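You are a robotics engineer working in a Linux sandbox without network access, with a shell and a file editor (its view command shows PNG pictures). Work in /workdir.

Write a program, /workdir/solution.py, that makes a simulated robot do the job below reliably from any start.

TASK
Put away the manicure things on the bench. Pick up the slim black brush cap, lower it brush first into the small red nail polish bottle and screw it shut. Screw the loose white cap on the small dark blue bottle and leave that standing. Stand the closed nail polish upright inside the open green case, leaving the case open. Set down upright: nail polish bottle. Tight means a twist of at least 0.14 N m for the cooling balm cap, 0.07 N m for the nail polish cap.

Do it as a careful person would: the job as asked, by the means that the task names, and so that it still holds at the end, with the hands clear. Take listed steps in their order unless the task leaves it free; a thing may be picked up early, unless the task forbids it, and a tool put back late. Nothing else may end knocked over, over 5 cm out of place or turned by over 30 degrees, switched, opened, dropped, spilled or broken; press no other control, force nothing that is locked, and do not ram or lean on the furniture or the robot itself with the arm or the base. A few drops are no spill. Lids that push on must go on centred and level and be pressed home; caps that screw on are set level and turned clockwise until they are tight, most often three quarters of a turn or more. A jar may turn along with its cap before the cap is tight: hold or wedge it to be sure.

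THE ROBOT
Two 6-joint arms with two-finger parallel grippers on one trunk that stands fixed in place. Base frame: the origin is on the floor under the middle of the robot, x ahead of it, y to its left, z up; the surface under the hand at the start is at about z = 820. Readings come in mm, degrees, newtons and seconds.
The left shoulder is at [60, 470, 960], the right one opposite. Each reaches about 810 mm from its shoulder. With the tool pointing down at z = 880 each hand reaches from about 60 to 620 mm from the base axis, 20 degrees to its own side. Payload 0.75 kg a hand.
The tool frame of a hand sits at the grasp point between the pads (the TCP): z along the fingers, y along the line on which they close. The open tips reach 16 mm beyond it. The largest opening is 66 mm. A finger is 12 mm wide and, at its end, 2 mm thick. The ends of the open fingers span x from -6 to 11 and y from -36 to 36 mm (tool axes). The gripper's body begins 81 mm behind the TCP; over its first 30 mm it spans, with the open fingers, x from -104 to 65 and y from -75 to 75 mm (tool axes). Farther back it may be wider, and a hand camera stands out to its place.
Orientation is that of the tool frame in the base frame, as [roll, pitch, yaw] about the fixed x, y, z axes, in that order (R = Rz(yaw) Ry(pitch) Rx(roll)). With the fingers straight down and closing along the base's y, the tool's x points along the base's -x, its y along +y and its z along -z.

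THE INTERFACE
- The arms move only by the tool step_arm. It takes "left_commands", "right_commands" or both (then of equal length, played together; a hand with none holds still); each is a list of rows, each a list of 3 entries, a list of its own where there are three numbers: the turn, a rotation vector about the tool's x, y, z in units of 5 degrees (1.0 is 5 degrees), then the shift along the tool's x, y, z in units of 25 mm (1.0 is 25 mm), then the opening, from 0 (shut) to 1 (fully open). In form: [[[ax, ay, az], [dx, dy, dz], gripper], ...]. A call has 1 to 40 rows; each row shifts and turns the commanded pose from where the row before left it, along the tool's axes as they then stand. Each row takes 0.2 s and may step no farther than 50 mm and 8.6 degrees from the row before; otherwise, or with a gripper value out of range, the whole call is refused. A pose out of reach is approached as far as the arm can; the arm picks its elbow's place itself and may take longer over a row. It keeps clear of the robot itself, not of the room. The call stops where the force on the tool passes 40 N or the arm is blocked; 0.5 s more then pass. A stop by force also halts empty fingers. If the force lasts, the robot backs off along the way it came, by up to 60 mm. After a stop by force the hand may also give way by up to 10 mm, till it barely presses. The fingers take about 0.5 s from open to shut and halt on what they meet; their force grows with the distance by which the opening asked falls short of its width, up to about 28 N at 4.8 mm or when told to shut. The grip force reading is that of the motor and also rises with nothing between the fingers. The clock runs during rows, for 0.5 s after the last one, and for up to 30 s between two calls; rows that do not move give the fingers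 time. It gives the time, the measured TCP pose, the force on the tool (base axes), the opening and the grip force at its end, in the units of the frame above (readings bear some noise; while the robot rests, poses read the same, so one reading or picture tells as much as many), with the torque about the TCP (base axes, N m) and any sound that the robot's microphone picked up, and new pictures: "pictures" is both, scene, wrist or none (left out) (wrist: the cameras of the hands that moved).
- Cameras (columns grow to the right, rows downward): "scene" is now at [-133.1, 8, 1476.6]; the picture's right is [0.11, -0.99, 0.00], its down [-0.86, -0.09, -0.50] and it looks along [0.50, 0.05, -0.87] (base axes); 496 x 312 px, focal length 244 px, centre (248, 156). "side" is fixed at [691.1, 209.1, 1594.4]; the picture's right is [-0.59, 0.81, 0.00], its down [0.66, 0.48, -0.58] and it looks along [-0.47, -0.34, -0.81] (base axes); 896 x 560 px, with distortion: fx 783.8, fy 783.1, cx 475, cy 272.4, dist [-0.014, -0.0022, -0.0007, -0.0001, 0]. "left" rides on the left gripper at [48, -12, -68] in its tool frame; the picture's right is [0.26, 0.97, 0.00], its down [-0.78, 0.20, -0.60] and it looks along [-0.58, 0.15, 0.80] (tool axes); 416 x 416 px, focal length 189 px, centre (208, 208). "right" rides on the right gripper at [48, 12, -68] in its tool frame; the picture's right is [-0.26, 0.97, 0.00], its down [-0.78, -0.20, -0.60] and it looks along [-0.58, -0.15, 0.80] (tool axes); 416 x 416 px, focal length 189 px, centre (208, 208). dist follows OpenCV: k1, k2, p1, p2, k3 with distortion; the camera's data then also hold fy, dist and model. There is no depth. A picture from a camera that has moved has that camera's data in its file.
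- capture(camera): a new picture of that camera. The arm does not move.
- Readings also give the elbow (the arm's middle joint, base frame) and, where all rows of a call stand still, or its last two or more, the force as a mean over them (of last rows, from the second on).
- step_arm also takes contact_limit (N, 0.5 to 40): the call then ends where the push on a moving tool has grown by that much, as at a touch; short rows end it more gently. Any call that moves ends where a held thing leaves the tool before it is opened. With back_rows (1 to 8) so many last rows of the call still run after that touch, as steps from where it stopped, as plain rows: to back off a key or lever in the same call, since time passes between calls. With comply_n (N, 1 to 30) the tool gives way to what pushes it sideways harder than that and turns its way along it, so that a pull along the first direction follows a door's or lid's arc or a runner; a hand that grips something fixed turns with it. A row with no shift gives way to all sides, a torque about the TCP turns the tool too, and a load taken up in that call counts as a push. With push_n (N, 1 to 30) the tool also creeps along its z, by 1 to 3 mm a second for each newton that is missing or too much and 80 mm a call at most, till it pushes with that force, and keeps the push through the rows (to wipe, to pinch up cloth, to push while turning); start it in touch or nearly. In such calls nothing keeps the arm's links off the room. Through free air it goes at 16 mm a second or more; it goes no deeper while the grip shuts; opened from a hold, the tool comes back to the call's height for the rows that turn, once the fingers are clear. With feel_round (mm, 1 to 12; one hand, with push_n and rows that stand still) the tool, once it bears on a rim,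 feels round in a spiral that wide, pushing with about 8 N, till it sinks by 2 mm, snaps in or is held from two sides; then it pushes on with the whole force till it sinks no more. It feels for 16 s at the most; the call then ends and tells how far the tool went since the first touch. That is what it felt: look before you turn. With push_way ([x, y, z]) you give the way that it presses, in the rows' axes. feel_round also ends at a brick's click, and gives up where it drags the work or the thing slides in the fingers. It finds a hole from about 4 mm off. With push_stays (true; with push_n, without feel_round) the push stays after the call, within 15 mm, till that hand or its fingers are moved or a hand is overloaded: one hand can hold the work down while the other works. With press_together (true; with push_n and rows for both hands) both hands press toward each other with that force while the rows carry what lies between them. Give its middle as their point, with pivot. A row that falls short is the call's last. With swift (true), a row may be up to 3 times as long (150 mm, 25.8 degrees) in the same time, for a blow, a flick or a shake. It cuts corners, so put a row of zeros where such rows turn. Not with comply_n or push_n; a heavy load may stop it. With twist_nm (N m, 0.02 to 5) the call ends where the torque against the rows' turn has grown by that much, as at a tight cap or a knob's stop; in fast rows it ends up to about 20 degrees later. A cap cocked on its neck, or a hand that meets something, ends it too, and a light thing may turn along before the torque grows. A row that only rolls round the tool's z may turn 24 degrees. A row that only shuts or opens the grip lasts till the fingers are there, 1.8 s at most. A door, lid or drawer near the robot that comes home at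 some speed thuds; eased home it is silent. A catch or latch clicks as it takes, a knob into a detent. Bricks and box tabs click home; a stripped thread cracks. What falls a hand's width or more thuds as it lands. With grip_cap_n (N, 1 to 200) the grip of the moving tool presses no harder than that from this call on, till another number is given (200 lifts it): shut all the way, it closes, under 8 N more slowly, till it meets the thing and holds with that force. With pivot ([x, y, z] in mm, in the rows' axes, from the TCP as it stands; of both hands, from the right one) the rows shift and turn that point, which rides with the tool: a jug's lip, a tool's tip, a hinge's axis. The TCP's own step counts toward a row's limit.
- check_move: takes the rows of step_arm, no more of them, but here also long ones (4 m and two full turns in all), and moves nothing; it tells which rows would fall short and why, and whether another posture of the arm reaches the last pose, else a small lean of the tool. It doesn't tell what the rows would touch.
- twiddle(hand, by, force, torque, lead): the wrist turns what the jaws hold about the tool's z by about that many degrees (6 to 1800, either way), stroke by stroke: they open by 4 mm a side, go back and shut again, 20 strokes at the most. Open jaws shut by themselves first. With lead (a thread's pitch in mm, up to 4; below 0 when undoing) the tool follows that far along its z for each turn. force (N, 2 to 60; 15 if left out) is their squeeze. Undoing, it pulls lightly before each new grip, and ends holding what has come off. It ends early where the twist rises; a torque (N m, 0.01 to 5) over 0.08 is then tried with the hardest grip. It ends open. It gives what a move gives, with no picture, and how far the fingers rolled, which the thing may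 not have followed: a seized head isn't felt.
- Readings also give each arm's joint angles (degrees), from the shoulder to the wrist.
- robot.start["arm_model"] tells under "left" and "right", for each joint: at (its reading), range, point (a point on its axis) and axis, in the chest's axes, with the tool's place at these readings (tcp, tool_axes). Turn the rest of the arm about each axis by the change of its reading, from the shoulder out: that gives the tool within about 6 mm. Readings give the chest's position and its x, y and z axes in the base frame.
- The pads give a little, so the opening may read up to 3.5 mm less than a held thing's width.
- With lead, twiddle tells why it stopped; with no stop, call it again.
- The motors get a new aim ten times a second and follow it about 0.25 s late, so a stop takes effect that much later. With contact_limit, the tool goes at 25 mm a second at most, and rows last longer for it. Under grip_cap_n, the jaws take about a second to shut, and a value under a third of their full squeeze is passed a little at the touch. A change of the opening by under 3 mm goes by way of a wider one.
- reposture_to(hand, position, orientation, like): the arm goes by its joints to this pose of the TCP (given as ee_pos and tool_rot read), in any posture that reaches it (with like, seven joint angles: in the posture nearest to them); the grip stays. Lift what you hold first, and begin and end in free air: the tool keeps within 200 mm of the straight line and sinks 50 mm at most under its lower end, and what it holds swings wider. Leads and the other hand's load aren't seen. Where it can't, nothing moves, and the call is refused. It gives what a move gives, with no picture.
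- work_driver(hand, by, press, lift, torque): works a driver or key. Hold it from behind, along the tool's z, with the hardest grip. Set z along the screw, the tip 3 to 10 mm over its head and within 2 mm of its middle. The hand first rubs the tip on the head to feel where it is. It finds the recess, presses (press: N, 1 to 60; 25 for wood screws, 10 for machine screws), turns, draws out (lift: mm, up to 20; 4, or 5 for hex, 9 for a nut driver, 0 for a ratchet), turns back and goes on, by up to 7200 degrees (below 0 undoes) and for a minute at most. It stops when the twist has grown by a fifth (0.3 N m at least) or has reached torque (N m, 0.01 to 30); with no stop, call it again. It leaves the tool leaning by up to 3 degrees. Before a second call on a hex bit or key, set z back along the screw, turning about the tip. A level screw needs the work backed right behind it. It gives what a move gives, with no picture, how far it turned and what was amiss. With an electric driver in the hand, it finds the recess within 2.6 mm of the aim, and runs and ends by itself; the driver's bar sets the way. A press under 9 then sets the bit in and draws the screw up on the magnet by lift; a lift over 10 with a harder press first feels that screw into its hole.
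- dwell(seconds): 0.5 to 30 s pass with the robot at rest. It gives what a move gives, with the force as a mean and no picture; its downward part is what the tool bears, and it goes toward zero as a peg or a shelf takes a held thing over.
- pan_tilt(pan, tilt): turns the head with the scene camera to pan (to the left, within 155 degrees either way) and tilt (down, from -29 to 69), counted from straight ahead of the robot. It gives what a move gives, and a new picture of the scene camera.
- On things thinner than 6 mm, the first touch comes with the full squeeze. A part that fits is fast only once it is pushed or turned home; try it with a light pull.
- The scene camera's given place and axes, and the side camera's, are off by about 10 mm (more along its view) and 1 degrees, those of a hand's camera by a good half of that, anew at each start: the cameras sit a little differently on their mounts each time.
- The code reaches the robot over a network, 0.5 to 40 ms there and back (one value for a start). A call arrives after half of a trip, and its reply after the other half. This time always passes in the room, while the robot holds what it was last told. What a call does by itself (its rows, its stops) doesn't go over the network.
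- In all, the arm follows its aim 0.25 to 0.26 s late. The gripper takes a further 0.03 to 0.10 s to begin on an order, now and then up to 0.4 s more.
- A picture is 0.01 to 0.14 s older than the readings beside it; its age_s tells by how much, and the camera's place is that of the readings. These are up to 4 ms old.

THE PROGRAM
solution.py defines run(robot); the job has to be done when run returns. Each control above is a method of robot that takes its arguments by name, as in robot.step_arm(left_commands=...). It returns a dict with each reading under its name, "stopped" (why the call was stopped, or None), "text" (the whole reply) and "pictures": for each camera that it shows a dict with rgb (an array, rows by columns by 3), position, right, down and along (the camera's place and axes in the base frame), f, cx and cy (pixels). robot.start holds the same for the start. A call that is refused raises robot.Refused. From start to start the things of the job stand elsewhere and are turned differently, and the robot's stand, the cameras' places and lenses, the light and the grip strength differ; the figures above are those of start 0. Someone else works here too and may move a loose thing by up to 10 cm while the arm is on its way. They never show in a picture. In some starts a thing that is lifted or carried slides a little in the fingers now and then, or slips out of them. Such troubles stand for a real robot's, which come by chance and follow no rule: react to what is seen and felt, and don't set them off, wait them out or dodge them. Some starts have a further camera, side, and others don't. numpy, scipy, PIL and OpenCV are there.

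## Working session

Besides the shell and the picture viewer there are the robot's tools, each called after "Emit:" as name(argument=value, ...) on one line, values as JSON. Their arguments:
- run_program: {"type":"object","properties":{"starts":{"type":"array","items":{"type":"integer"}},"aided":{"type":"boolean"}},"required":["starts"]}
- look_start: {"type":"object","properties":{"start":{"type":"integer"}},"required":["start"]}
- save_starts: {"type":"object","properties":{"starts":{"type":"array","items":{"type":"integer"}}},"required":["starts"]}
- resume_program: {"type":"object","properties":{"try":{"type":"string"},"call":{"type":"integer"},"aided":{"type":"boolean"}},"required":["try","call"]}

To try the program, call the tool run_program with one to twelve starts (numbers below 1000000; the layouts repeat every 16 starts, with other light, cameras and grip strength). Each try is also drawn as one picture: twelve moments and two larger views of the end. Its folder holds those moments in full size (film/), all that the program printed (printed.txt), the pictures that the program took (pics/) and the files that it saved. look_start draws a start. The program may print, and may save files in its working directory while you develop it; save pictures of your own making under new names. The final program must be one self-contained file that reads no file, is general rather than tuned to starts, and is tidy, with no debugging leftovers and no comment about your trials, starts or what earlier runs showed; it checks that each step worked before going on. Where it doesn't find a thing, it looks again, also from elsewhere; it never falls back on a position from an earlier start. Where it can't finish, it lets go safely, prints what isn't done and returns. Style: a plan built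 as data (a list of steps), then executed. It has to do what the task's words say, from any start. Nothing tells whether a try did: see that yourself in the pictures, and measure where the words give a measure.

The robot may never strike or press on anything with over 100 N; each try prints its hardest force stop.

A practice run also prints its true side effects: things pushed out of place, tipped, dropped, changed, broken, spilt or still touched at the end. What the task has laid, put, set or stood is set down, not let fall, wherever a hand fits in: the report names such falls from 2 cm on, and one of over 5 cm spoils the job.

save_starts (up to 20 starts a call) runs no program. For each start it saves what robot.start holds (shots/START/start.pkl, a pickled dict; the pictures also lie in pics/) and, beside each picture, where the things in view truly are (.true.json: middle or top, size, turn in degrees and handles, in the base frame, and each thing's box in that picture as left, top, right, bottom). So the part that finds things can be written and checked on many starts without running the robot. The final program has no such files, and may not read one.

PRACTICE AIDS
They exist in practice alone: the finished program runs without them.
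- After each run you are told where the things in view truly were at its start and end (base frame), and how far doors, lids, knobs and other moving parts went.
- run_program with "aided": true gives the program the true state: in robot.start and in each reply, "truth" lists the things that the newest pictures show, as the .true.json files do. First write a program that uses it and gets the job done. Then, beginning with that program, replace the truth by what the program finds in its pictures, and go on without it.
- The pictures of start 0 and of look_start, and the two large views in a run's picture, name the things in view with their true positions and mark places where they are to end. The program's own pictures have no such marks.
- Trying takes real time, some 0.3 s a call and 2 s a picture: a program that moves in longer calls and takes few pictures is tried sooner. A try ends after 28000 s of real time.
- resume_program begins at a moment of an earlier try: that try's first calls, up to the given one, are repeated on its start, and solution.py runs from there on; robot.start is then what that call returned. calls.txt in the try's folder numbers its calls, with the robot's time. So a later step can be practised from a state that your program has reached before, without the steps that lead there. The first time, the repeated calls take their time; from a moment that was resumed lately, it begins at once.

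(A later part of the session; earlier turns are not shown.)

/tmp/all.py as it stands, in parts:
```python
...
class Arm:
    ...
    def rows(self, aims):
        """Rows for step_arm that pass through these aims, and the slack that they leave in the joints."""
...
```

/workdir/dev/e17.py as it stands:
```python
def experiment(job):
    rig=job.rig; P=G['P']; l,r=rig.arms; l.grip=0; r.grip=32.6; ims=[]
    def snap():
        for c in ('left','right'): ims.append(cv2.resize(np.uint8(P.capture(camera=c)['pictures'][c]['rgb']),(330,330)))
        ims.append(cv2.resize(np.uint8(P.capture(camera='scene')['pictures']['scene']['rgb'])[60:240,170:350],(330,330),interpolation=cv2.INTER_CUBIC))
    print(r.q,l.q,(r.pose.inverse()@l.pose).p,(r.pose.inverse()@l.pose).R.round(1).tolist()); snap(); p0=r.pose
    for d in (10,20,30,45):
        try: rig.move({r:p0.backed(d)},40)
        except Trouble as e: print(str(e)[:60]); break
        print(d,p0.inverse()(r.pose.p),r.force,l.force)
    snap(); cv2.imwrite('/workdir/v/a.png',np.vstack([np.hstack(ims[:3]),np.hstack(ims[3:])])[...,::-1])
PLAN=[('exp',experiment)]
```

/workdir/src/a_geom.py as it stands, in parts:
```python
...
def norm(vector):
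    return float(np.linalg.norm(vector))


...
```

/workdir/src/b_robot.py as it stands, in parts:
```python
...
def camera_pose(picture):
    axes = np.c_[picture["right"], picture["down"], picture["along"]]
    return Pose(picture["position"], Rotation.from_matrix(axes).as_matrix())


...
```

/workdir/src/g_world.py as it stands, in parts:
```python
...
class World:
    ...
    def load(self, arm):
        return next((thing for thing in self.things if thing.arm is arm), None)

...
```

Emit:
run_program(starts=[88,89,90,91,92,93,94,95], aided=false)

```text
start 88: the program ran to its end; ended at 379 s after 259 calls; force stops 0; side effects: none; picture: runs/045_start88/film.png
truly, at the start (base frame, mm): nail polish bottle middle [448.0, -132.0, 837.0], turned -64.0 degrees; cooling balm bottle middle [385.0, -86.0, 854.0], turned -59.0 degrees; travel soap case top [372.0, 301.0, 823.0], turned -117.0 degrees; nail polish cap middle [400.0, -200.0, 850.0], turned -90.0 degrees; lipstick cap middle [540.0, -270.0, 871.0], turned -90.0 degrees; cooling balm cap middle [340.0, 0.0, 829.0], turned -90.0 degrees; lipstick middle [540.0, -270.0, 853.0], turned -90.0 degrees; travel soap case lid middle [418.0, 278.0, 887.0], turned to 120.0 degrees (shut 0.0, open 140.0); makeup sponge middle [555.0, -200.0, 834.0]; hand soap pump middle [554.0, 250.0, 975.0], slid to -0.0 (shut 0.0, open 12.0); travel soap case middle [372.0, 301.0, 838.0], turned -117.0 degrees; towel tongs middle [522.0, -455.0, 828.0], turned -90.0 degrees; wax pot middle [590.0, -72.0, 864.0], turned -110.0 degrees; face cream lid middle [680.0, -220.0, 866.0], turned -90.0 degrees; sprung arm of the tongs middle [549.0, -470.0, 828.0], turned to 12.0 degrees (shut 0.0,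 open 12.0); hand soap bottle middle [565.0, 250.0, 886.0], turned -90.0 degrees
truly, at the end (base frame, mm): nail polish bottle middle [372.0, 300.0, 841.0], turned 176.0 degrees; cooling balm bottle middle [386.0, -86.0, 854.0], turned 65.0 degrees; travel soap case top [372.0, 301.0, 823.0], turned -117.0 degrees; nail polish cap middle [372.0, 300.0, 862.0], turned -37.0 degrees; travel soap case lid middle [419.0, 277.0, 887.0], turned to 120.1 degrees (shut 0.0, open 140.0); travel soap case middle [372.0, 301.0, 838.0], turned -117.0 degrees; mouthwash cap middle [555.0, 370.0, 982.0], turned -90.0 degrees; mouthwash bottle middle [555.0, 370.0, 904.0], turned -90.0 degrees; hand soap pump middle [554.0, 250.0, 975.0], slid to -0.0 (shut 0.0, open 12.0); towel tongs middle [522.0, -455.0, 828.0], turned -90.0 degrees; lipstick cap middle [540.0, -270.0, 871.0], turned -90.0 degrees; lipstick middle [540.0, -270.0, 853.0], turned -90.0 degrees; cooling balm cap middle [386.0, -86.0, 882.0], turned 38.0 degrees; sprung arm of the tongs middle [549.0, -470.0, 828.0], turned to 12.0 degrees (shut 0.0, open 12.0); hand soap bottle middle [565.0, 250.0, 886.0], turned -90.0 degrees; toothbrush middle [525.0, 534.0, 827.0], turned -86.0 degrees
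truly, parts that move: travel soap case lid turns from 0 (shut) to 140 (open) degrees: 120 at the start, 120 to 120.1 on the way, 120.1 at the end; hand soap pump slides from 0 (shut) to 12 (open) mm: -0 at the start, -0 to -0 on the way, -0 at the end; sprung arm of the tongs turns from 0 (shut) to 12 (open) degrees: 12 at the start, 12 to 12 on the way, 12 at the end; toothbrush key slides from 0 (shut) to 3 (open) mm: -0 at the start, -0 to -0 on the way, -0 at the end; wax warmer dial turns from 0 (shut) to 180 (open) degrees: 0 at the start, 0 to 0 on the way, 0 at the end; right bench drawer slides from 0 (shut) to 400 (open) mm: 0 at the start, 0 to 0 on the way, 0 at the end; middle bench drawer slides from 0 (shut) to 400 (open) mm: 0 at the start, 0 to 0 on the way, 0 at the end
The job is done.

start 89: the program ran to its end; ended at 402 s after 299 calls; force stops 0; side effects: none; picture: runs/045_start89/film.png
truly, at the start (base frame, mm): nail polish bottle middle [354.0, -38.0, 837.0], turned -63.0 degrees; cooling balm bottle middle [521.0, 130.0, 854.0], turned 171.0 degrees; travel soap case top [368.0, 236.0, 823.0], turned 113.0 degrees; travel soap case lid middle [320.0, 215.0, 887.0], turned to 120.0 degrees (shut 0.0, open 140.0); nail polish cap middle [400.0, -150.0, 850.0], turned -90.0 degrees; travel soap case middle [368.0, 236.0, 838.0], turned 113.0 degrees; cooling balm cap middle [340.0, 50.0, 829.0], turned -90.0 degrees; hand soap pump middle [554.0, 300.0, 975.0], slid to -0.0 (shut 0.0, open 12.0); lipstick cap middle [540.0, -220.0, 871.0], turned -90.0 degrees; hand soap bottle middle [565.0, 300.0, 886.0], turned -90.0 degrees; mouthwash cap middle [555.0, 420.0, 982.0], turned -90.0 degrees; makeup sponge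 middle [555.0, -150.0, 834.0]; lipstick middle [540.0, -220.0, 853.0], turned -90.0 degrees; mouthwash bottle middle [555.0, 420.0, 904.0], turned -90.0 degrees; wax pot middle [590.0, -22.0, 864.0], turned -110.0 degrees; gel nail tip middle [640.0, 167.0, 849.0], turned -90.0 degrees
truly, at the end (base frame, mm): nail polish bottle middle [371.0, 238.0, 841.0], turned -53.0 degrees; cooling balm bottle middle [522.0, 129.0, 854.0], turned -30.0 degrees; travel soap case top [368.0, 236.0, 823.0], turned 113.0 degrees; travel soap case lid middle [321.0, 215.0, 887.0], turned to 120.1 degrees (shut 0.0, open 140.0); nail polish cap middle [371.0, 238.0, 862.0], turned -81.0 degrees; travel soap case middle [368.0, 236.0, 838.0], turned 113.0 degrees; mouthwash cap middle [555.0, 420.0, 982.0], turned -90.0 degrees; hand soap pump middle [554.0, 300.0, 975.0], slid to -0.0 (shut 0.0, open 12.0); mouthwash bottle middle [555.0, 420.0, 904.0], turned -90.0 degrees; towel tongs middle [522.0, -405.0, 828.0], turned -90.0 degrees; hand soap bottle middle [565.0, 300.0, 886.0], turned -90.0 degrees; sprung arm of the tongs middle [549.0, -420.0, 828.0], turned to 12.0 degrees (shut 0.0, open 12.0); lipstick cap middle [540.0, -220.0, 871.0], turned -90.0 degrees; lipstick middle [540.0, -220.0, 853.0], turned -90.0 degrees; cooling balm cap middle [522.0, 129.0, 882.0], turned -6.0 degrees; toothbrush middle [525.0, 584.0, 827.0], turned -86.0 degrees
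truly, parts that move: travel soap case lid turns from 0 (shut) to 140 (open) degrees: 120 at the start, 120 to 120.1 on the way, 120.1 at the end; hand soap pump slides from 0 (shut) to 12 (open) mm: -0 at the start, -0 to -0 on the way, -0 at the end; sprung arm of the tongs turns from 0 (shut) to 12 (open) degrees: 12 at the start, 12 to 12 on the way, 12 at the end; toothbrush key slides from 0 (shut) to 3 (open) mm: -0 at the start, -0 to -0 on the way, -0 at the end; right bench drawer slides from 0 (shut) to 400 (open) mm: 0 at the start, 0 to 0 on the way, 0 at the end; middle bench drawer slides from 0 (shut) to 400 (open) mm: 0 at the start, 0 to 0 on the way, 0 at the end; wax warmer dial turns from 0 (shut) to 180 (open) degrees: 0 at the start, 0 to 0 on the way, 0 at the end
The job is done.

start 90: the program ran to its end; ended at 508 s after 383 calls; force stops 0; side effects: none; picture: runs/045_start90/film.png
truly, at the start (base frame, mm): nail polish bottle middle [456.0, -208.0, 837.0], turned -121.0 degrees; cooling balm bottle middle [338.0, 62.0, 854.0], turned -95.0 degrees; travel soap case top [321.0, 280.0, 823.0], turned -39.0 degrees; nail polish cap middle [400.0, -200.0, 850.0], turned -90.0 degrees; cooling balm cap middle [340.0, 0.0, 829.0], turned -90.0 degrees; travel soap case lid middle [354.0, 320.0, 887.0], turned to 120.0 degrees (shut 0.0, open 140.0); travel soap case middle [321.0, 280.0, 838.0], turned -39.0 degrees; hand soap pump middle [554.0, 250.0, 975.0], slid to -0.0 (shut 0.0, open 12.0); lipstick cap middle [540.0, -270.0, 871.0], turned -90.0 degrees; makeup sponge middle [555.0, -200.0, 834.0]; mouthwash cap middle [555.0, 370.0, 982.0], turned -90.0 degrees; lipstick middle [540.0, -270.0,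 853.0], turned -90.0 degrees; wax pot middle [590.0, -72.0, 864.0], turned -110.0 degrees; hand soap bottle middle [565.0, 250.0, 886.0], turned -90.0 degrees; mouthwash bottle middle [555.0, 370.0, 904.0], turned -90.0 degrees; toothbrush key middle [653.0, 285.0, 920.0], slid to -0.0 (shut 0.0, open 3.0)
truly, at the end (base frame, mm): nail polish bottle middle [319.0, 278.0, 841.0], turned -169.0 degrees; cooling balm bottle middle [339.0, 58.0, 854.0], turned 13.0 degrees; travel soap case top [321.0, 280.0, 823.0], turned -39.0 degrees; travel soap case lid middle [354.0, 320.0, 887.0], turned to 120.1 degrees (shut 0.0, open 140.0); nail polish cap middle [319.0, 278.0, 862.0], turned 169.0 degrees; travel soap case middle [321.0, 280.0, 838.0], turned -39.0 degrees; mouthwash cap middle [555.0, 370.0, 982.0], turned -90.0 degrees; mouthwash bottle middle [555.0, 370.0, 904.0], turned -90.0 degrees; hand soap pump middle [554.0, 250.0, 975.0], slid to -0.0 (shut 0.0, open 12.0); towel tongs middle [522.0, -455.0, 828.0], turned -90.0 degrees; lipstick cap middle [540.0, -270.0, 871.0], turned -90.0 degrees; lipstick middle [540.0, -270.0, 853.0], turned -90.0 degrees; hand soap bottle middle [565.0, 250.0, 886.0], turned -90.0 degrees; sprung arm of the tongs middle [549.0, -470.0, 828.0], turned to 12.0 degrees (shut 0.0, open 12.0); toothbrush middle [525.0, 534.0, 827.0], turned -86.0 degrees; cooling balm cap middle [339.0, 58.0, 882.0], turned 150.0 degrees
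truly, parts that move: travel soap case lid turns from 0 (shut) to 140 (open) degrees: 120 at the start, 120 to 120.1 on the way, 120.1 at the end; hand soap pump slides from 0 (shut) to 12 (open) mm: -0 at the start, -0 to -0 on the way, -0 at the end; toothbrush key slides from 0 (shut) to 3 (open) mm: -0 at the start, -0 to -0 on the way, -0 at the end; sprung arm of the tongs turns from 0 (shut) to 12 (open) degrees: 12 at the start, 12 to 12 on the way, 12 at the end; right bench drawer slides from 0 (shut) to 400 (open) mm: 0 at the start, 0 to 0 on the way, 0 at the end; wax warmer dial turns from 0 (shut) to 180 (open) degrees: 0 at the start, 0 to 0 on the way, 0 at the end; straightener arm turns from -9 (shut) to 0 (open) degrees: -9 at the start, -9 to -9 on the way, -9 at the end; middle bench drawer slides from 0 (shut) to 400 (open) mm: 0 at the start, 0 to 0 on the way, 0 at the end
Could not set the nail polish down: a move was stopped in row 11 (right hand): the held thing left the tool; the commanded pose is now the measured one.
Could not right what has fallen: the nail polish has swung in the fingers.
The job is done.

start 91: the program ran to its end; ended at 420 s after 315 calls; force stops 0; side effects: none; picture: runs/045_start91/film.png
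truly, at the start (base frame, mm): nail polish bottle middle [451.0, -138.0, 837.0], turned 150.0 degrees; cooling balm bottle middle [520.0, -59.0, 854.0], turned 14.0 degrees; travel soap case top [399.0, 128.0, 823.0], turned -104.0 degrees; travel soap case lid middle [449.0, 115.0, 887.0], turned to 120.0 degrees (shut 0.0, open 140.0); travel soap case middle [399.0, 128.0, 838.0], turned -104.0 degrees; nail polish cap middle [450.0, -250.0, 850.0], turned -90.0 degrees; cooling balm cap middle [390.0, -50.0, 829.0], turned -90.0 degrees; hand soap pump middle [604.0, 200.0, 975.0], slid to -0.0 (shut 0.0, open 12.0); lipstick cap middle [590.0, -320.0, 871.0], turned -90.0 degrees; hand soap bottle middle [615.0, 200.0, 886.0], turned -90.0 degrees; lipstick middle [590.0, -320.0, 853.0], turned -90.0 degrees; mouthwash cap middle [605.0, 320.0, 982.0], turned -90.0 degrees; makeup sponge middle [605.0, -250.0, 834.0]; mouthwash bottle middle [605.0, 320.0, 904.0], turned -90.0 degrees; middle bench drawer middle [510.0, 99.0, 669.0], slid to 0.0 (shut 0.0, open 400.0); wax pot middle [640.0, -122.0, 864.0], turned -110.0 degrees
truly, at the end (base frame, mm): nail polish bottle middle [399.0, 128.0, 841.0], turned -95.0 degrees; cooling balm bottle middle [519.0, -60.0, 854.0], turned -150.0 degrees; travel soap case top [399.0, 128.0, 823.0], turned -104.0 degrees; nail polish cap middle [399.0, 128.0, 862.0], turned 9.0 degrees; mouthwash cap middle [605.0, 320.0, 982.0], turned -90.0 degrees; travel soap case middle [399.0, 128.0, 838.0], turned -104.0 degrees; lipstick cap middle [590.0, -320.0, 871.0], turned -90.0 degrees; travel soap case lid middle [450.0, 115.0, 887.0], turned to 120.1 degrees (shut 0.0, open 140.0); mouthwash bottle middle [605.0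, 320.0, 904.0], turned -90.0 degrees; lipstick middle [590.0, -320.0, 853.0], turned -90.0 degrees; towel tongs middle [572.0, -505.0, 828.0], turned -90.0 degrees; toothbrush middle [575.0, 484.0, 827.0], turned -86.0 degrees; hand soap pump middle [604.0, 200.0, 975.0], slid to -0.0 (shut 0.0, open 12.0); makeup sponge middle [605.0, -250.0, 834.0]; sprung arm of the tongs middle [598.0, -520.0, 828.0], turned to 12.0 degrees (shut 0.0, open 12.0); hand soap bottle middle [615.0, 200.0, 886.0], turned -90.0 degrees
truly, parts that move: travel soap case lid turns from 0 (shut) to 140 (open) degrees: 120 at the start, 120 to 120.1 on the way, 120.1 at the end; hand soap pump slides from 0 (shut) to 12 (open) mm: -0 at the start, -0 to -0 on the way, -0 at the end; middle bench drawer slides from 0 (shut) to 400 (open) mm: 0 at the start, 0 to 0 on the way, 0 at the end; sprung arm of the tongs turns from 0 (shut) to 12 (open) degrees: 12 at the start, 12 to 12 on the way, 12 at the end; toothbrush key slides from 0 (shut) to 3 (open) mm: -0 at the start, -0 to -0 on the way, -0 at the end; right bench drawer slides from 0 (shut) to 400 (open) mm: 0 at the start, 0 to 0 on the way, 0 at the end; wax warmer dial turns from 0 (shut) to 180 (open) degrees: 0 at the start, 0 to 0 on the way, 0 at the end
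The job is done.

start 92: the program ran to its end; ended at 456 s after 347 calls; force stops 0; side effects: none; picture: runs/045_start92/film.png
truly, at the start (base frame, mm): nail polish bottle middle [482.0, -19.0, 837.0], turned -114.0 degrees; cooling balm bottle middle [432.0, 70.0, 854.0], turned -112.0 degrees; travel soap case top [335.0, 241.0, 823.0], turned 16.0 degrees; hand soap pump middle [554.0, 250.0, 975.0], slid to -0.0 (shut 0.0, open 12.0); travel soap case lid middle [321.0, 291.0, 887.0], turned to 120.0 degrees (shut 0.0, open 140.0); mouthwash cap middle [555.0, 370.0, 982.0], turned -90.0 degrees; travel soap case middle [335.0, 241.0, 838.0], turned 16.0 degrees; hand soap bottle middle [565.0, 250.0, 886.0], turned -90.0 degrees; mouthwash bottle middle [555.0, 370.0, 904.0], turned -90.0 degrees; cooling balm cap middle [340.0, 0.0, 829.0], turned -90.0 degrees; nail polish cap middle [400.0, -200.0, 850.0], turned -90.0 degrees; toothbrush key middle [653.0, 350.0, 920.0], slid to -0.0 (shut 0.0, open 3.0); gel nail tip middle [640.0, 193.0, 849.0], turned -90.0 degrees; gel nail tip middle [640.0, 174.0, 849.0], turned -90.0 degrees; electric toothbrush middle [670.0, 285.0, 941.0], turned -90.0 degrees; gel nail tip middle [640.0, 155.0, 849.0], turned -90.0 degrees
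truly, at the end (base frame, mm): nail polish bottle middle [336.0, 238.0, 841.0], turned -30.0 degrees; cooling balm bottle middle [433.0, 70.0, 854.0], turned 76.0 degrees; travel soap case top [335.0, 241.0, 823.0], turned 16.0 degrees; travel soap case lid middle [321.0, 291.0, 887.0], turned to 120.1 degrees (shut 0.0, open 140.0); nail polish cap middle [336.0, 238.0, 862.0], turned 18.0 degrees; travel soap case middle [335.0, 241.0, 838.0], turned 16.0 degrees; mouthwash cap middle [555.0, 370.0, 982.0], turned -90.0 degrees; mouthwash bottle middle [555.0, 370.0, 904.0], turned -90.0 degrees; hand soap pump middle [554.0, 250.0, 975.0], slid to -0.0 (shut 0.0, open 12.0); towel tongs middle [522.0, -455.0, 828.0], turned -90.0 degrees; lipstick cap middle [540.0, -270.0, 871.0], turned -90.0 degrees; lipstick middle [540.0, -270.0, 853.0], turned -90.0 degrees; hand soap bottle middle [565.0, 250.0, 886.0], turned -90.0 degrees; sprung arm of the tongs middle [549.0, -470.0, 828.0], turned to 12.0 degrees (shut 0.0, open 12.0); toothbrush middle [525.0, 534.0, 827.0], turned -86.0 degrees; cooling balm cap middle [433.0, 70.0, 882.0], turned 11.0 degrees
truly, parts that move: hand soap pump slides from 0 (shut) to 12 (open) mm: -0 at the start, -0 to -0 on the way, -0 at the end; travel soap case lid turns from 0 (shut) to 140 (open) degrees: 120 at the start, 120 to 120.1 on the way, 120.1 at the end; toothbrush key slides from 0 (shut) to 3 (open) mm: -0 at the start, -0 to -0 on the way, -0 at the end; sprung arm of the tongs turns from 0 (shut) to 12 (open) degrees: 12 at the start, 12 to 12 on the way, 12 at the end; middle bench drawer slides from 0 (shut) to 400 (open) mm: 0 at the start, 0 to 0 on the way, 0 at the end; wax warmer dial turns from 0 (shut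) to 180 (open) degrees: 0 at the start, 0 to 0 on the way, 0 at the end; right bench drawer slides from 0 (shut) to 400 (open) mm: 0 at the start, 0 to 0 on the way, 0 at the end
The job is done.

start 93: the program ran to its end; ended at 434 s after 332 calls; force stops 0; side effects: none; picture: runs/045_start93/film.png
truly, at the start (base frame, mm): nail polish bottle middle [401.0, -118.0, 837.0], turned -95.0 degrees; cooling balm bottle middle [453.0, -19.0, 854.0], turned 23.0 degrees; travel soap case top [462.0, 285.0, 823.0], turned -84.0 degrees; nail polish cap middle [400.0, -200.0, 850.0], turned -90.0 degrees; cooling balm cap middle [340.0, 0.0, 829.0], turned -90.0 degrees; hand soap pump middle [554.0, 250.0, 975.0], slid to -0.0 (shut 0.0, open 12.0); travel soap case lid middle [514.0, 290.0, 887.0], turned to 120.0 degrees (shut 0.0, open 140.0); travel soap case middle [462.0, 285.0, 838.0], turned -84.0 degrees; lipstick cap middle [540.0, -270.0, 871.0], turned -90.0 degrees; hand soap bottle middle [565.0, 250.0, 886.0], turned -90.0 degrees; makeup sponge middle [555.0, -200.0, 834.0]; mouthwash cap middle [555.0, 370.0, 982.0], turned -90.0 degrees; lipstick middle [540.0, -270.0, 853.0], turned -90.0 degrees; wax pot middle [590.0, -72.0, 864.0], turned -110.0 degrees; mouthwash bottle middle [555.0, 370.0, 904.0], turned -90.0 degrees; gel nail tip middle [640.0, 117.0, 849.0], turned -90.0 degrees
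truly, at the end (base frame, mm): nail polish bottle middle [461.0, 285.0, 841.0], turned 51.0 degrees; cooling balm bottle middle [455.0, -17.0, 854.0], turned -127.0 degrees; travel soap case top [462.0, 285.0, 823.0], turned -84.0 degrees; nail polish cap middle [461.0, 285.0, 862.0], turned 40.0 degrees; mouthwash cap middle [555.0, 370.0, 982.0], turned -90.0 degrees; travel soap case middle [462.0, 285.0, 838.0], turned -84.0 degrees; travel soap case lid middle [514.0, 290.0, 887.0], turned to 120.1 degrees (shut 0.0, open 140.0); mouthwash bottle middle [555.0, 370.0, 904.0], turned -90.0 degrees; hand soap pump middle [554.0, 250.0, 975.0], slid to -0.0 (shut 0.0, open 12.0); towel tongs middle [522.0, -455.0, 828.0], turned -90.0 degrees; lipstick cap middle [540.0, -270.0, 871.0], turned -90.0 degrees; hand soap bottle middle [565.0, 250.0, 886.0], turned -90.0 degrees; lipstick middle [540.0, -270.0, 853.0], turned -90.0 degrees; toothbrush middle [525.0, 534.0, 827.0], turned -86.0 degrees; sprung arm of the tongs middle [549.0, -470.0, 828.0], turned to 12.0 degrees (shut 0.0, open 12.0); toothbrush key middle [653.0, 350.0, 920.0], slid to -0.0 (shut 0.0, open 3.0)
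truly, parts that move: hand soap pump slides from 0 (shut) to 12 (open) mm: -0 at the start, -0 to -0 on the way, -0 at the end; travel soap case lid turns from 0 (shut) to 140 (open) degrees: 120 at the start, 120 to 120.1 on the way, 120.1 at the end; sprung arm of the tongs turns from 0 (shut) to 12 (open) degrees: 12 at the start, 12 to 12 on the way, 12 at the end; toothbrush key slides from 0 (shut) to 3 (open) mm: -0 at the start, -0 to -0 on the way, -0 at the end; right bench drawer slides from 0 (shut) to 400 (open) mm: 0 at the start, 0 to 0 on the way, 0 at the end; middle bench drawer slides from 0 (shut) to 400 (open) mm: 0 at the start, 0 to 0 on the way, 0 at the end; straightener arm turns from -9 (shut) to 0 (open) degrees: -9 at the start, -9 to -9 on the way, -9 at the end; wax warmer dial turns from 0 (shut) to 180 (open) degrees: 0 at the start, 0 to 0 on the way, 0 at the end
The job is done.

start 94: the program ran to its end; ended at 456 s after 348 calls; force stops 0; side effects: none; picture: runs/045_start94/film.png
truly, at the start (base frame, mm): nail polish bottle middle [391.0, -90.0, 837.0], turned -164.0 degrees; cooling balm bottle middle [485.0, 161.0, 854.0], turned -166.0 degrees; travel soap case top [435.0, 19.0, 823.0], turned 24.0 degrees; travel soap case lid middle [414.0, 66.0, 887.0], turned to 120.0 degrees (shut 0.0, open 140.0); nail polish cap middle [400.0, -200.0, 850.0], turned -90.0 degrees; cooling balm cap middle [340.0, 0.0, 829.0], turned -90.0 degrees; hand soap pump middle [554.0, 250.0, 975.0], slid to -0.0 (shut 0.0, open 12.0); travel soap case middle [435.0, 19.0, 838.0], turned 24.0 degrees; hand soap bottle middle [565.0, 250.0, 886.0], turned -90.0 degrees; lipstick cap middle [540.0, -270.0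, 871.0], turned -90.0 degrees; makeup sponge middle [555.0, -200.0, 834.0]; mouthwash cap middle [555.0, 370.0, 982.0], turned -90.0 degrees; lipstick middle [540.0, -270.0, 853.0], turned -90.0 degrees; wax pot middle [590.0, -72.0, 864.0], turned -110.0 degrees; mouthwash bottle middle [555.0, 370.0, 904.0], turned -90.0 degrees; gel nail tip middle [640.0, 155.0, 849.0], turned -90.0 degrees
truly, at the end (base frame, mm): nail polish bottle middle [437.0, 18.0, 841.0], turned -110.0 degrees; cooling balm bottle middle [480.0, 164.0, 854.0], turned -13.0 degrees; travel soap case top [435.0, 19.0, 823.0], turned 24.0 degrees; mouthwash cap middle [555.0, 370.0, 982.0], turned -90.0 degrees; mouthwash bottle middle [555.0, 370.0, 904.0], turned -90.0 degrees; hand soap pump middle [554.0, 250.0, 975.0], slid to -0.0 (shut 0.0, open 12.0); towel tongs middle [522.0, -455.0, 828.0], turned -90.0 degrees; cooling balm cap middle [480.0, 164.0, 882.0], turned -145.0 degrees; lipstick cap middle [540.0, -270.0, 871.0], turned -90.0 degrees; hand soap bottle middle [565.0, 250.0, 886.0], turned -90.0 degrees; lipstick middle [540.0, -270.0, 853.0], turned -90.0 degrees; sprung arm of the tongs middle [549.0, -470.0, 828.0], turned to 12.0 degrees (shut 0.0, open 12.0); toothbrush middle [525.0, 534.0, 827.0], turned -86.0 degrees; travel soap case lid middle [414.0, 67.0, 887.0], turned to 120.1 degrees (shut 0.0, open 140.0); makeup sponge middle [555.0, -200.0, 834.0]; beaker middle [630.0, 465.0, 865.0], turned -90.0 degrees
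truly, parts that move: travel soap case lid turns from 0 (shut) to 140 (open) degrees: 120 at the start, 120 to 120.1 on the way, 120.1 at the end; hand soap pump slides from 0 (shut) to 12 (open) mm: -0 at the start, -0 to -0 on the way, -0 at the end; sprung arm of the tongs turns from 0 (shut) to 12 (open) degrees: 12 at the start, 12 to 12 on the way, 12 at the end; toothbrush key slides from 0 (shut) to 3 (open) mm: -0 at the start, -0 to -0 on the way, -0 at the end; right bench drawer slides from 0 (shut) to 400 (open) mm: 0 at the start, 0 to 0 on the way, 0 at the end; wax warmer dial turns from 0 (shut) to 180 (open) degrees: 0 at the start, 0 to 0 on the way, 0 at the end; middle bench drawer slides from 0 (shut) to 400 (open) mm: 0 at the start, 0 to 0 on the way, 0 at the end
The job is done.

start 95: the program ran to its end; ended at 416 s after 329 calls; force stops 0; side effects: none; picture: runs/045_start95/film.png
truly, at the start (base frame, mm): nail polish bottle middle [353.0, -252.0, 837.0], turned 101.0 degrees; cooling balm bottle middle [445.0, -87.0, 854.0], turned 49.0 degrees; travel soap case top [268.0, 111.0, 823.0], turned 10.0 degrees; travel soap case lid middle [259.0, 162.0, 887.0], turned to 120.0 degrees (shut 0.0, open 140.0); travel soap case middle [268.0, 111.0, 838.0], turned 10.0 degrees; cooling balm cap middle [340.0, -50.0, 829.0], turned -90.0 degrees; nail polish cap middle [400.0, -250.0, 850.0], turned -90.0 degrees; hand soap pump middle [554.0, 200.0, 975.0], slid to -0.0 (shut 0.0, open 12.0); lipstick cap middle [540.0, -320.0, 871.0], turned -90.0 degrees; hand soap bottle middle [565.0, 200.0, 886.0], turned -90.0 degrees; makeup sponge middle [555.0, -250.0, 834.0]; lipstick middle [540.0, -320.0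, 853.0], turned -90.0 degrees; wax pot middle [590.0, -122.0, 864.0], turned -110.0 degrees; gel nail tip middle [640.0, 67.0, 849.0], turned -90.0 degrees; gel nail tip middle [640.0, 86.0, 849.0], turned -90.0 degrees; gel nail tip middle [640.0, 105.0, 849.0], turned -90.0 degrees
truly, at the end (base frame, mm): nail polish bottle middle [269.0, 106.0, 841.0], turned -168.0 degrees; cooling balm bottle middle [446.0, -84.0, 854.0], turned -130.0 degrees; travel soap case top [268.0, 110.0, 823.0], turned 10.0 degrees; travel soap case lid middle [259.0, 162.0, 887.0], turned to 120.1 degrees (shut 0.0, open 140.0); mouthwash cap middle [555.0, 320.0, 982.0], turned -90.0 degrees; lipstick cap middle [540.0, -320.0, 871.0], turned -90.0 degrees; mouthwash bottle middle [555.0, 320.0, 904.0], turned -90.0 degrees; lipstick middle [540.0, -320.0, 853.0], turned -90.0 degrees; nail polish cap middle [269.0, 106.0, 862.0], turned -13.0 degrees; towel tongs middle [522.0, -505.0, 828.0], turned -90.0 degrees; toothbrush middle [525.0, 484.0, 827.0], turned -86.0 degrees; hand soap pump middle [554.0, 200.0, 975.0], slid to -0.0 (shut 0.0, open 12.0); travel soap case middle [268.0, 110.0, 838.0], turned 10.0 degrees; makeup sponge middle [555.0, -250.0, 834.0]; sprung arm of the tongs middle [549.0, -520.0, 828.0], turned to 12.0 degrees (shut 0.0, open 12.0); cooling balm cap middle [446.0, -84.0, 882.0], turned -30.0 degrees
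truly, parts that move: travel soap case lid turns from 0 (shut) to 140 (open) degrees: 120 at the start, 120 to 120.1 on the way, 120.1 at the end; hand soap pump slides from 0 (shut) to 12 (open) mm: -0 at the start, -0 to -0 on the way, -0 at the end; sprung arm of the tongs turns from 0 (shut) to 12 (open) degrees: 12 at the start, 12 to 12 on the way, 12 at the end; toothbrush key slides from 0 (shut) to 3 (open) mm: -0 at the start, -0 to -0 on the way, -0 at the end; right bench drawer slides from 0 (shut) to 400 (open) mm: 0 at the start, 0 to 0 on the way, 0 at the end; middle bench drawer slides from 0 (shut) to 400 (open) mm: 0 at the start, 0 to 0 on the way, 0 at the end; wax warmer dial turns from 0 (shut) to 180 (open) degrees: 0 at the start, 0 to 0 on the way, 0 at the end
The job is done.
```

```bash
cd /workdir; cp -r src dev/src_045; python3 - <<'E'
from PIL import Image
im=Image.open('runs/045_start91/film.png'); print(im.size)
E
```

```text
(1280, 1000)
```

View /workdir/runs/045_start91/film.png

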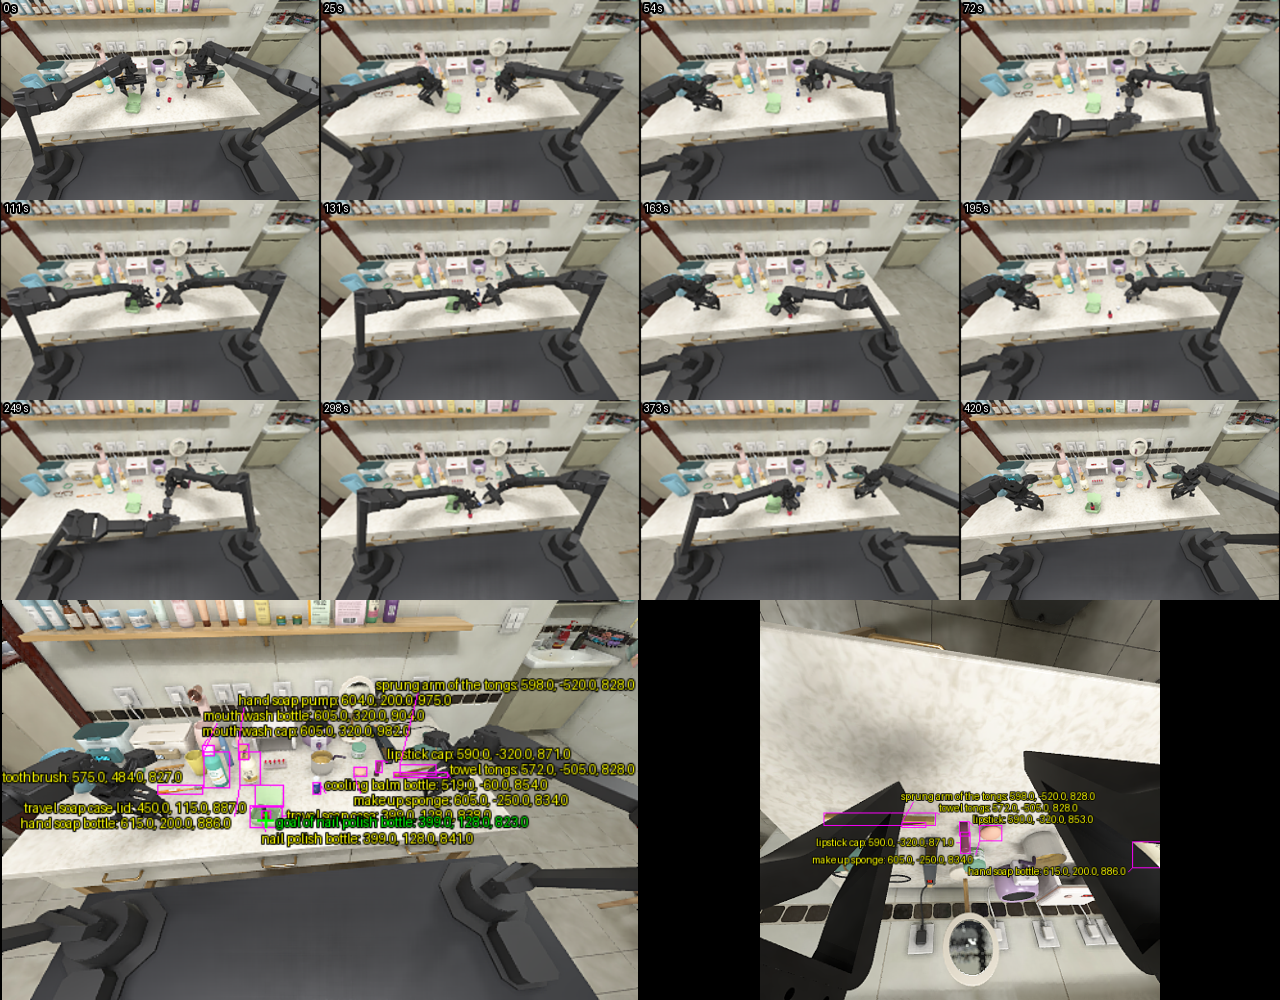

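```bash
cd /workdir/dev; cat > endview.py <<'E'
import sys,glob,json,cv2,numpy as np
# endview.py RUN start:bx,by,px,py ...
run=sys.argv[1]; rows=[[],[]]
for a in sys.argv[2:]:
    s,v=a.split(':'); bx,by,px,py=map(float,v.split(','))
    F=[f for f in sorted(glob.glob(f'/workdir/runs/{run}_start{s}/pics/*.json'),key=lambda f:int(f.split('/')[-1].split('_')[0])) if f.count('.')==1][-14:]
    for k,P in enumerate((np.array([bx,by,860.]),np.array([px,py,858.]))):
        best=None
        for f in F:
            j=json.load(open(f)); d=P-j['position']; z=d@j['along']; u=np.array([d@j['right'],d@j['down']])/z*j['f']+[j['cx'],j['cy']]
            el=np.degrees(np.arcsin(-d[2]/np.linalg.norm(d)))
            if z>0 and 45<u[0]<370 and 45<u[1]<215:
                c=np.linalg.norm(d)+4*abs(el-55)
                if best is None or c<best[0]: best=(c,f,u,z)
        if best:
            _,f,u,z=best; im=cv2.imread(f[:-5]+'.png'); sc=190/(125*189/z)
            im=cv2.warpAffine(im,np.array([[-sc,0,95+sc*u[0]],[0,-sc,95+sc*u[1]]]),(190,190),flags=cv2.INTER_CUBIC)
        else: im=np.zeros((190,190,3),np.uint8)
        cv2.putText(im,s,(2,14),0,.5,(255,0,255),1); rows[k].append(im)
cv2.imwrite('/workdir/v/a.png',np.vstack([np.hstack(r) for r in rows]))
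E
python3 endview.py 045 88:386,-86,372,300 89:522,129,371,238 90:339,58,319,278 91:519,-60,399,128 92:433,70,336,238 93:455,-17,461,285 94:480,164,437,18 95:446,-84,269,106
```

```text
(no output)
```

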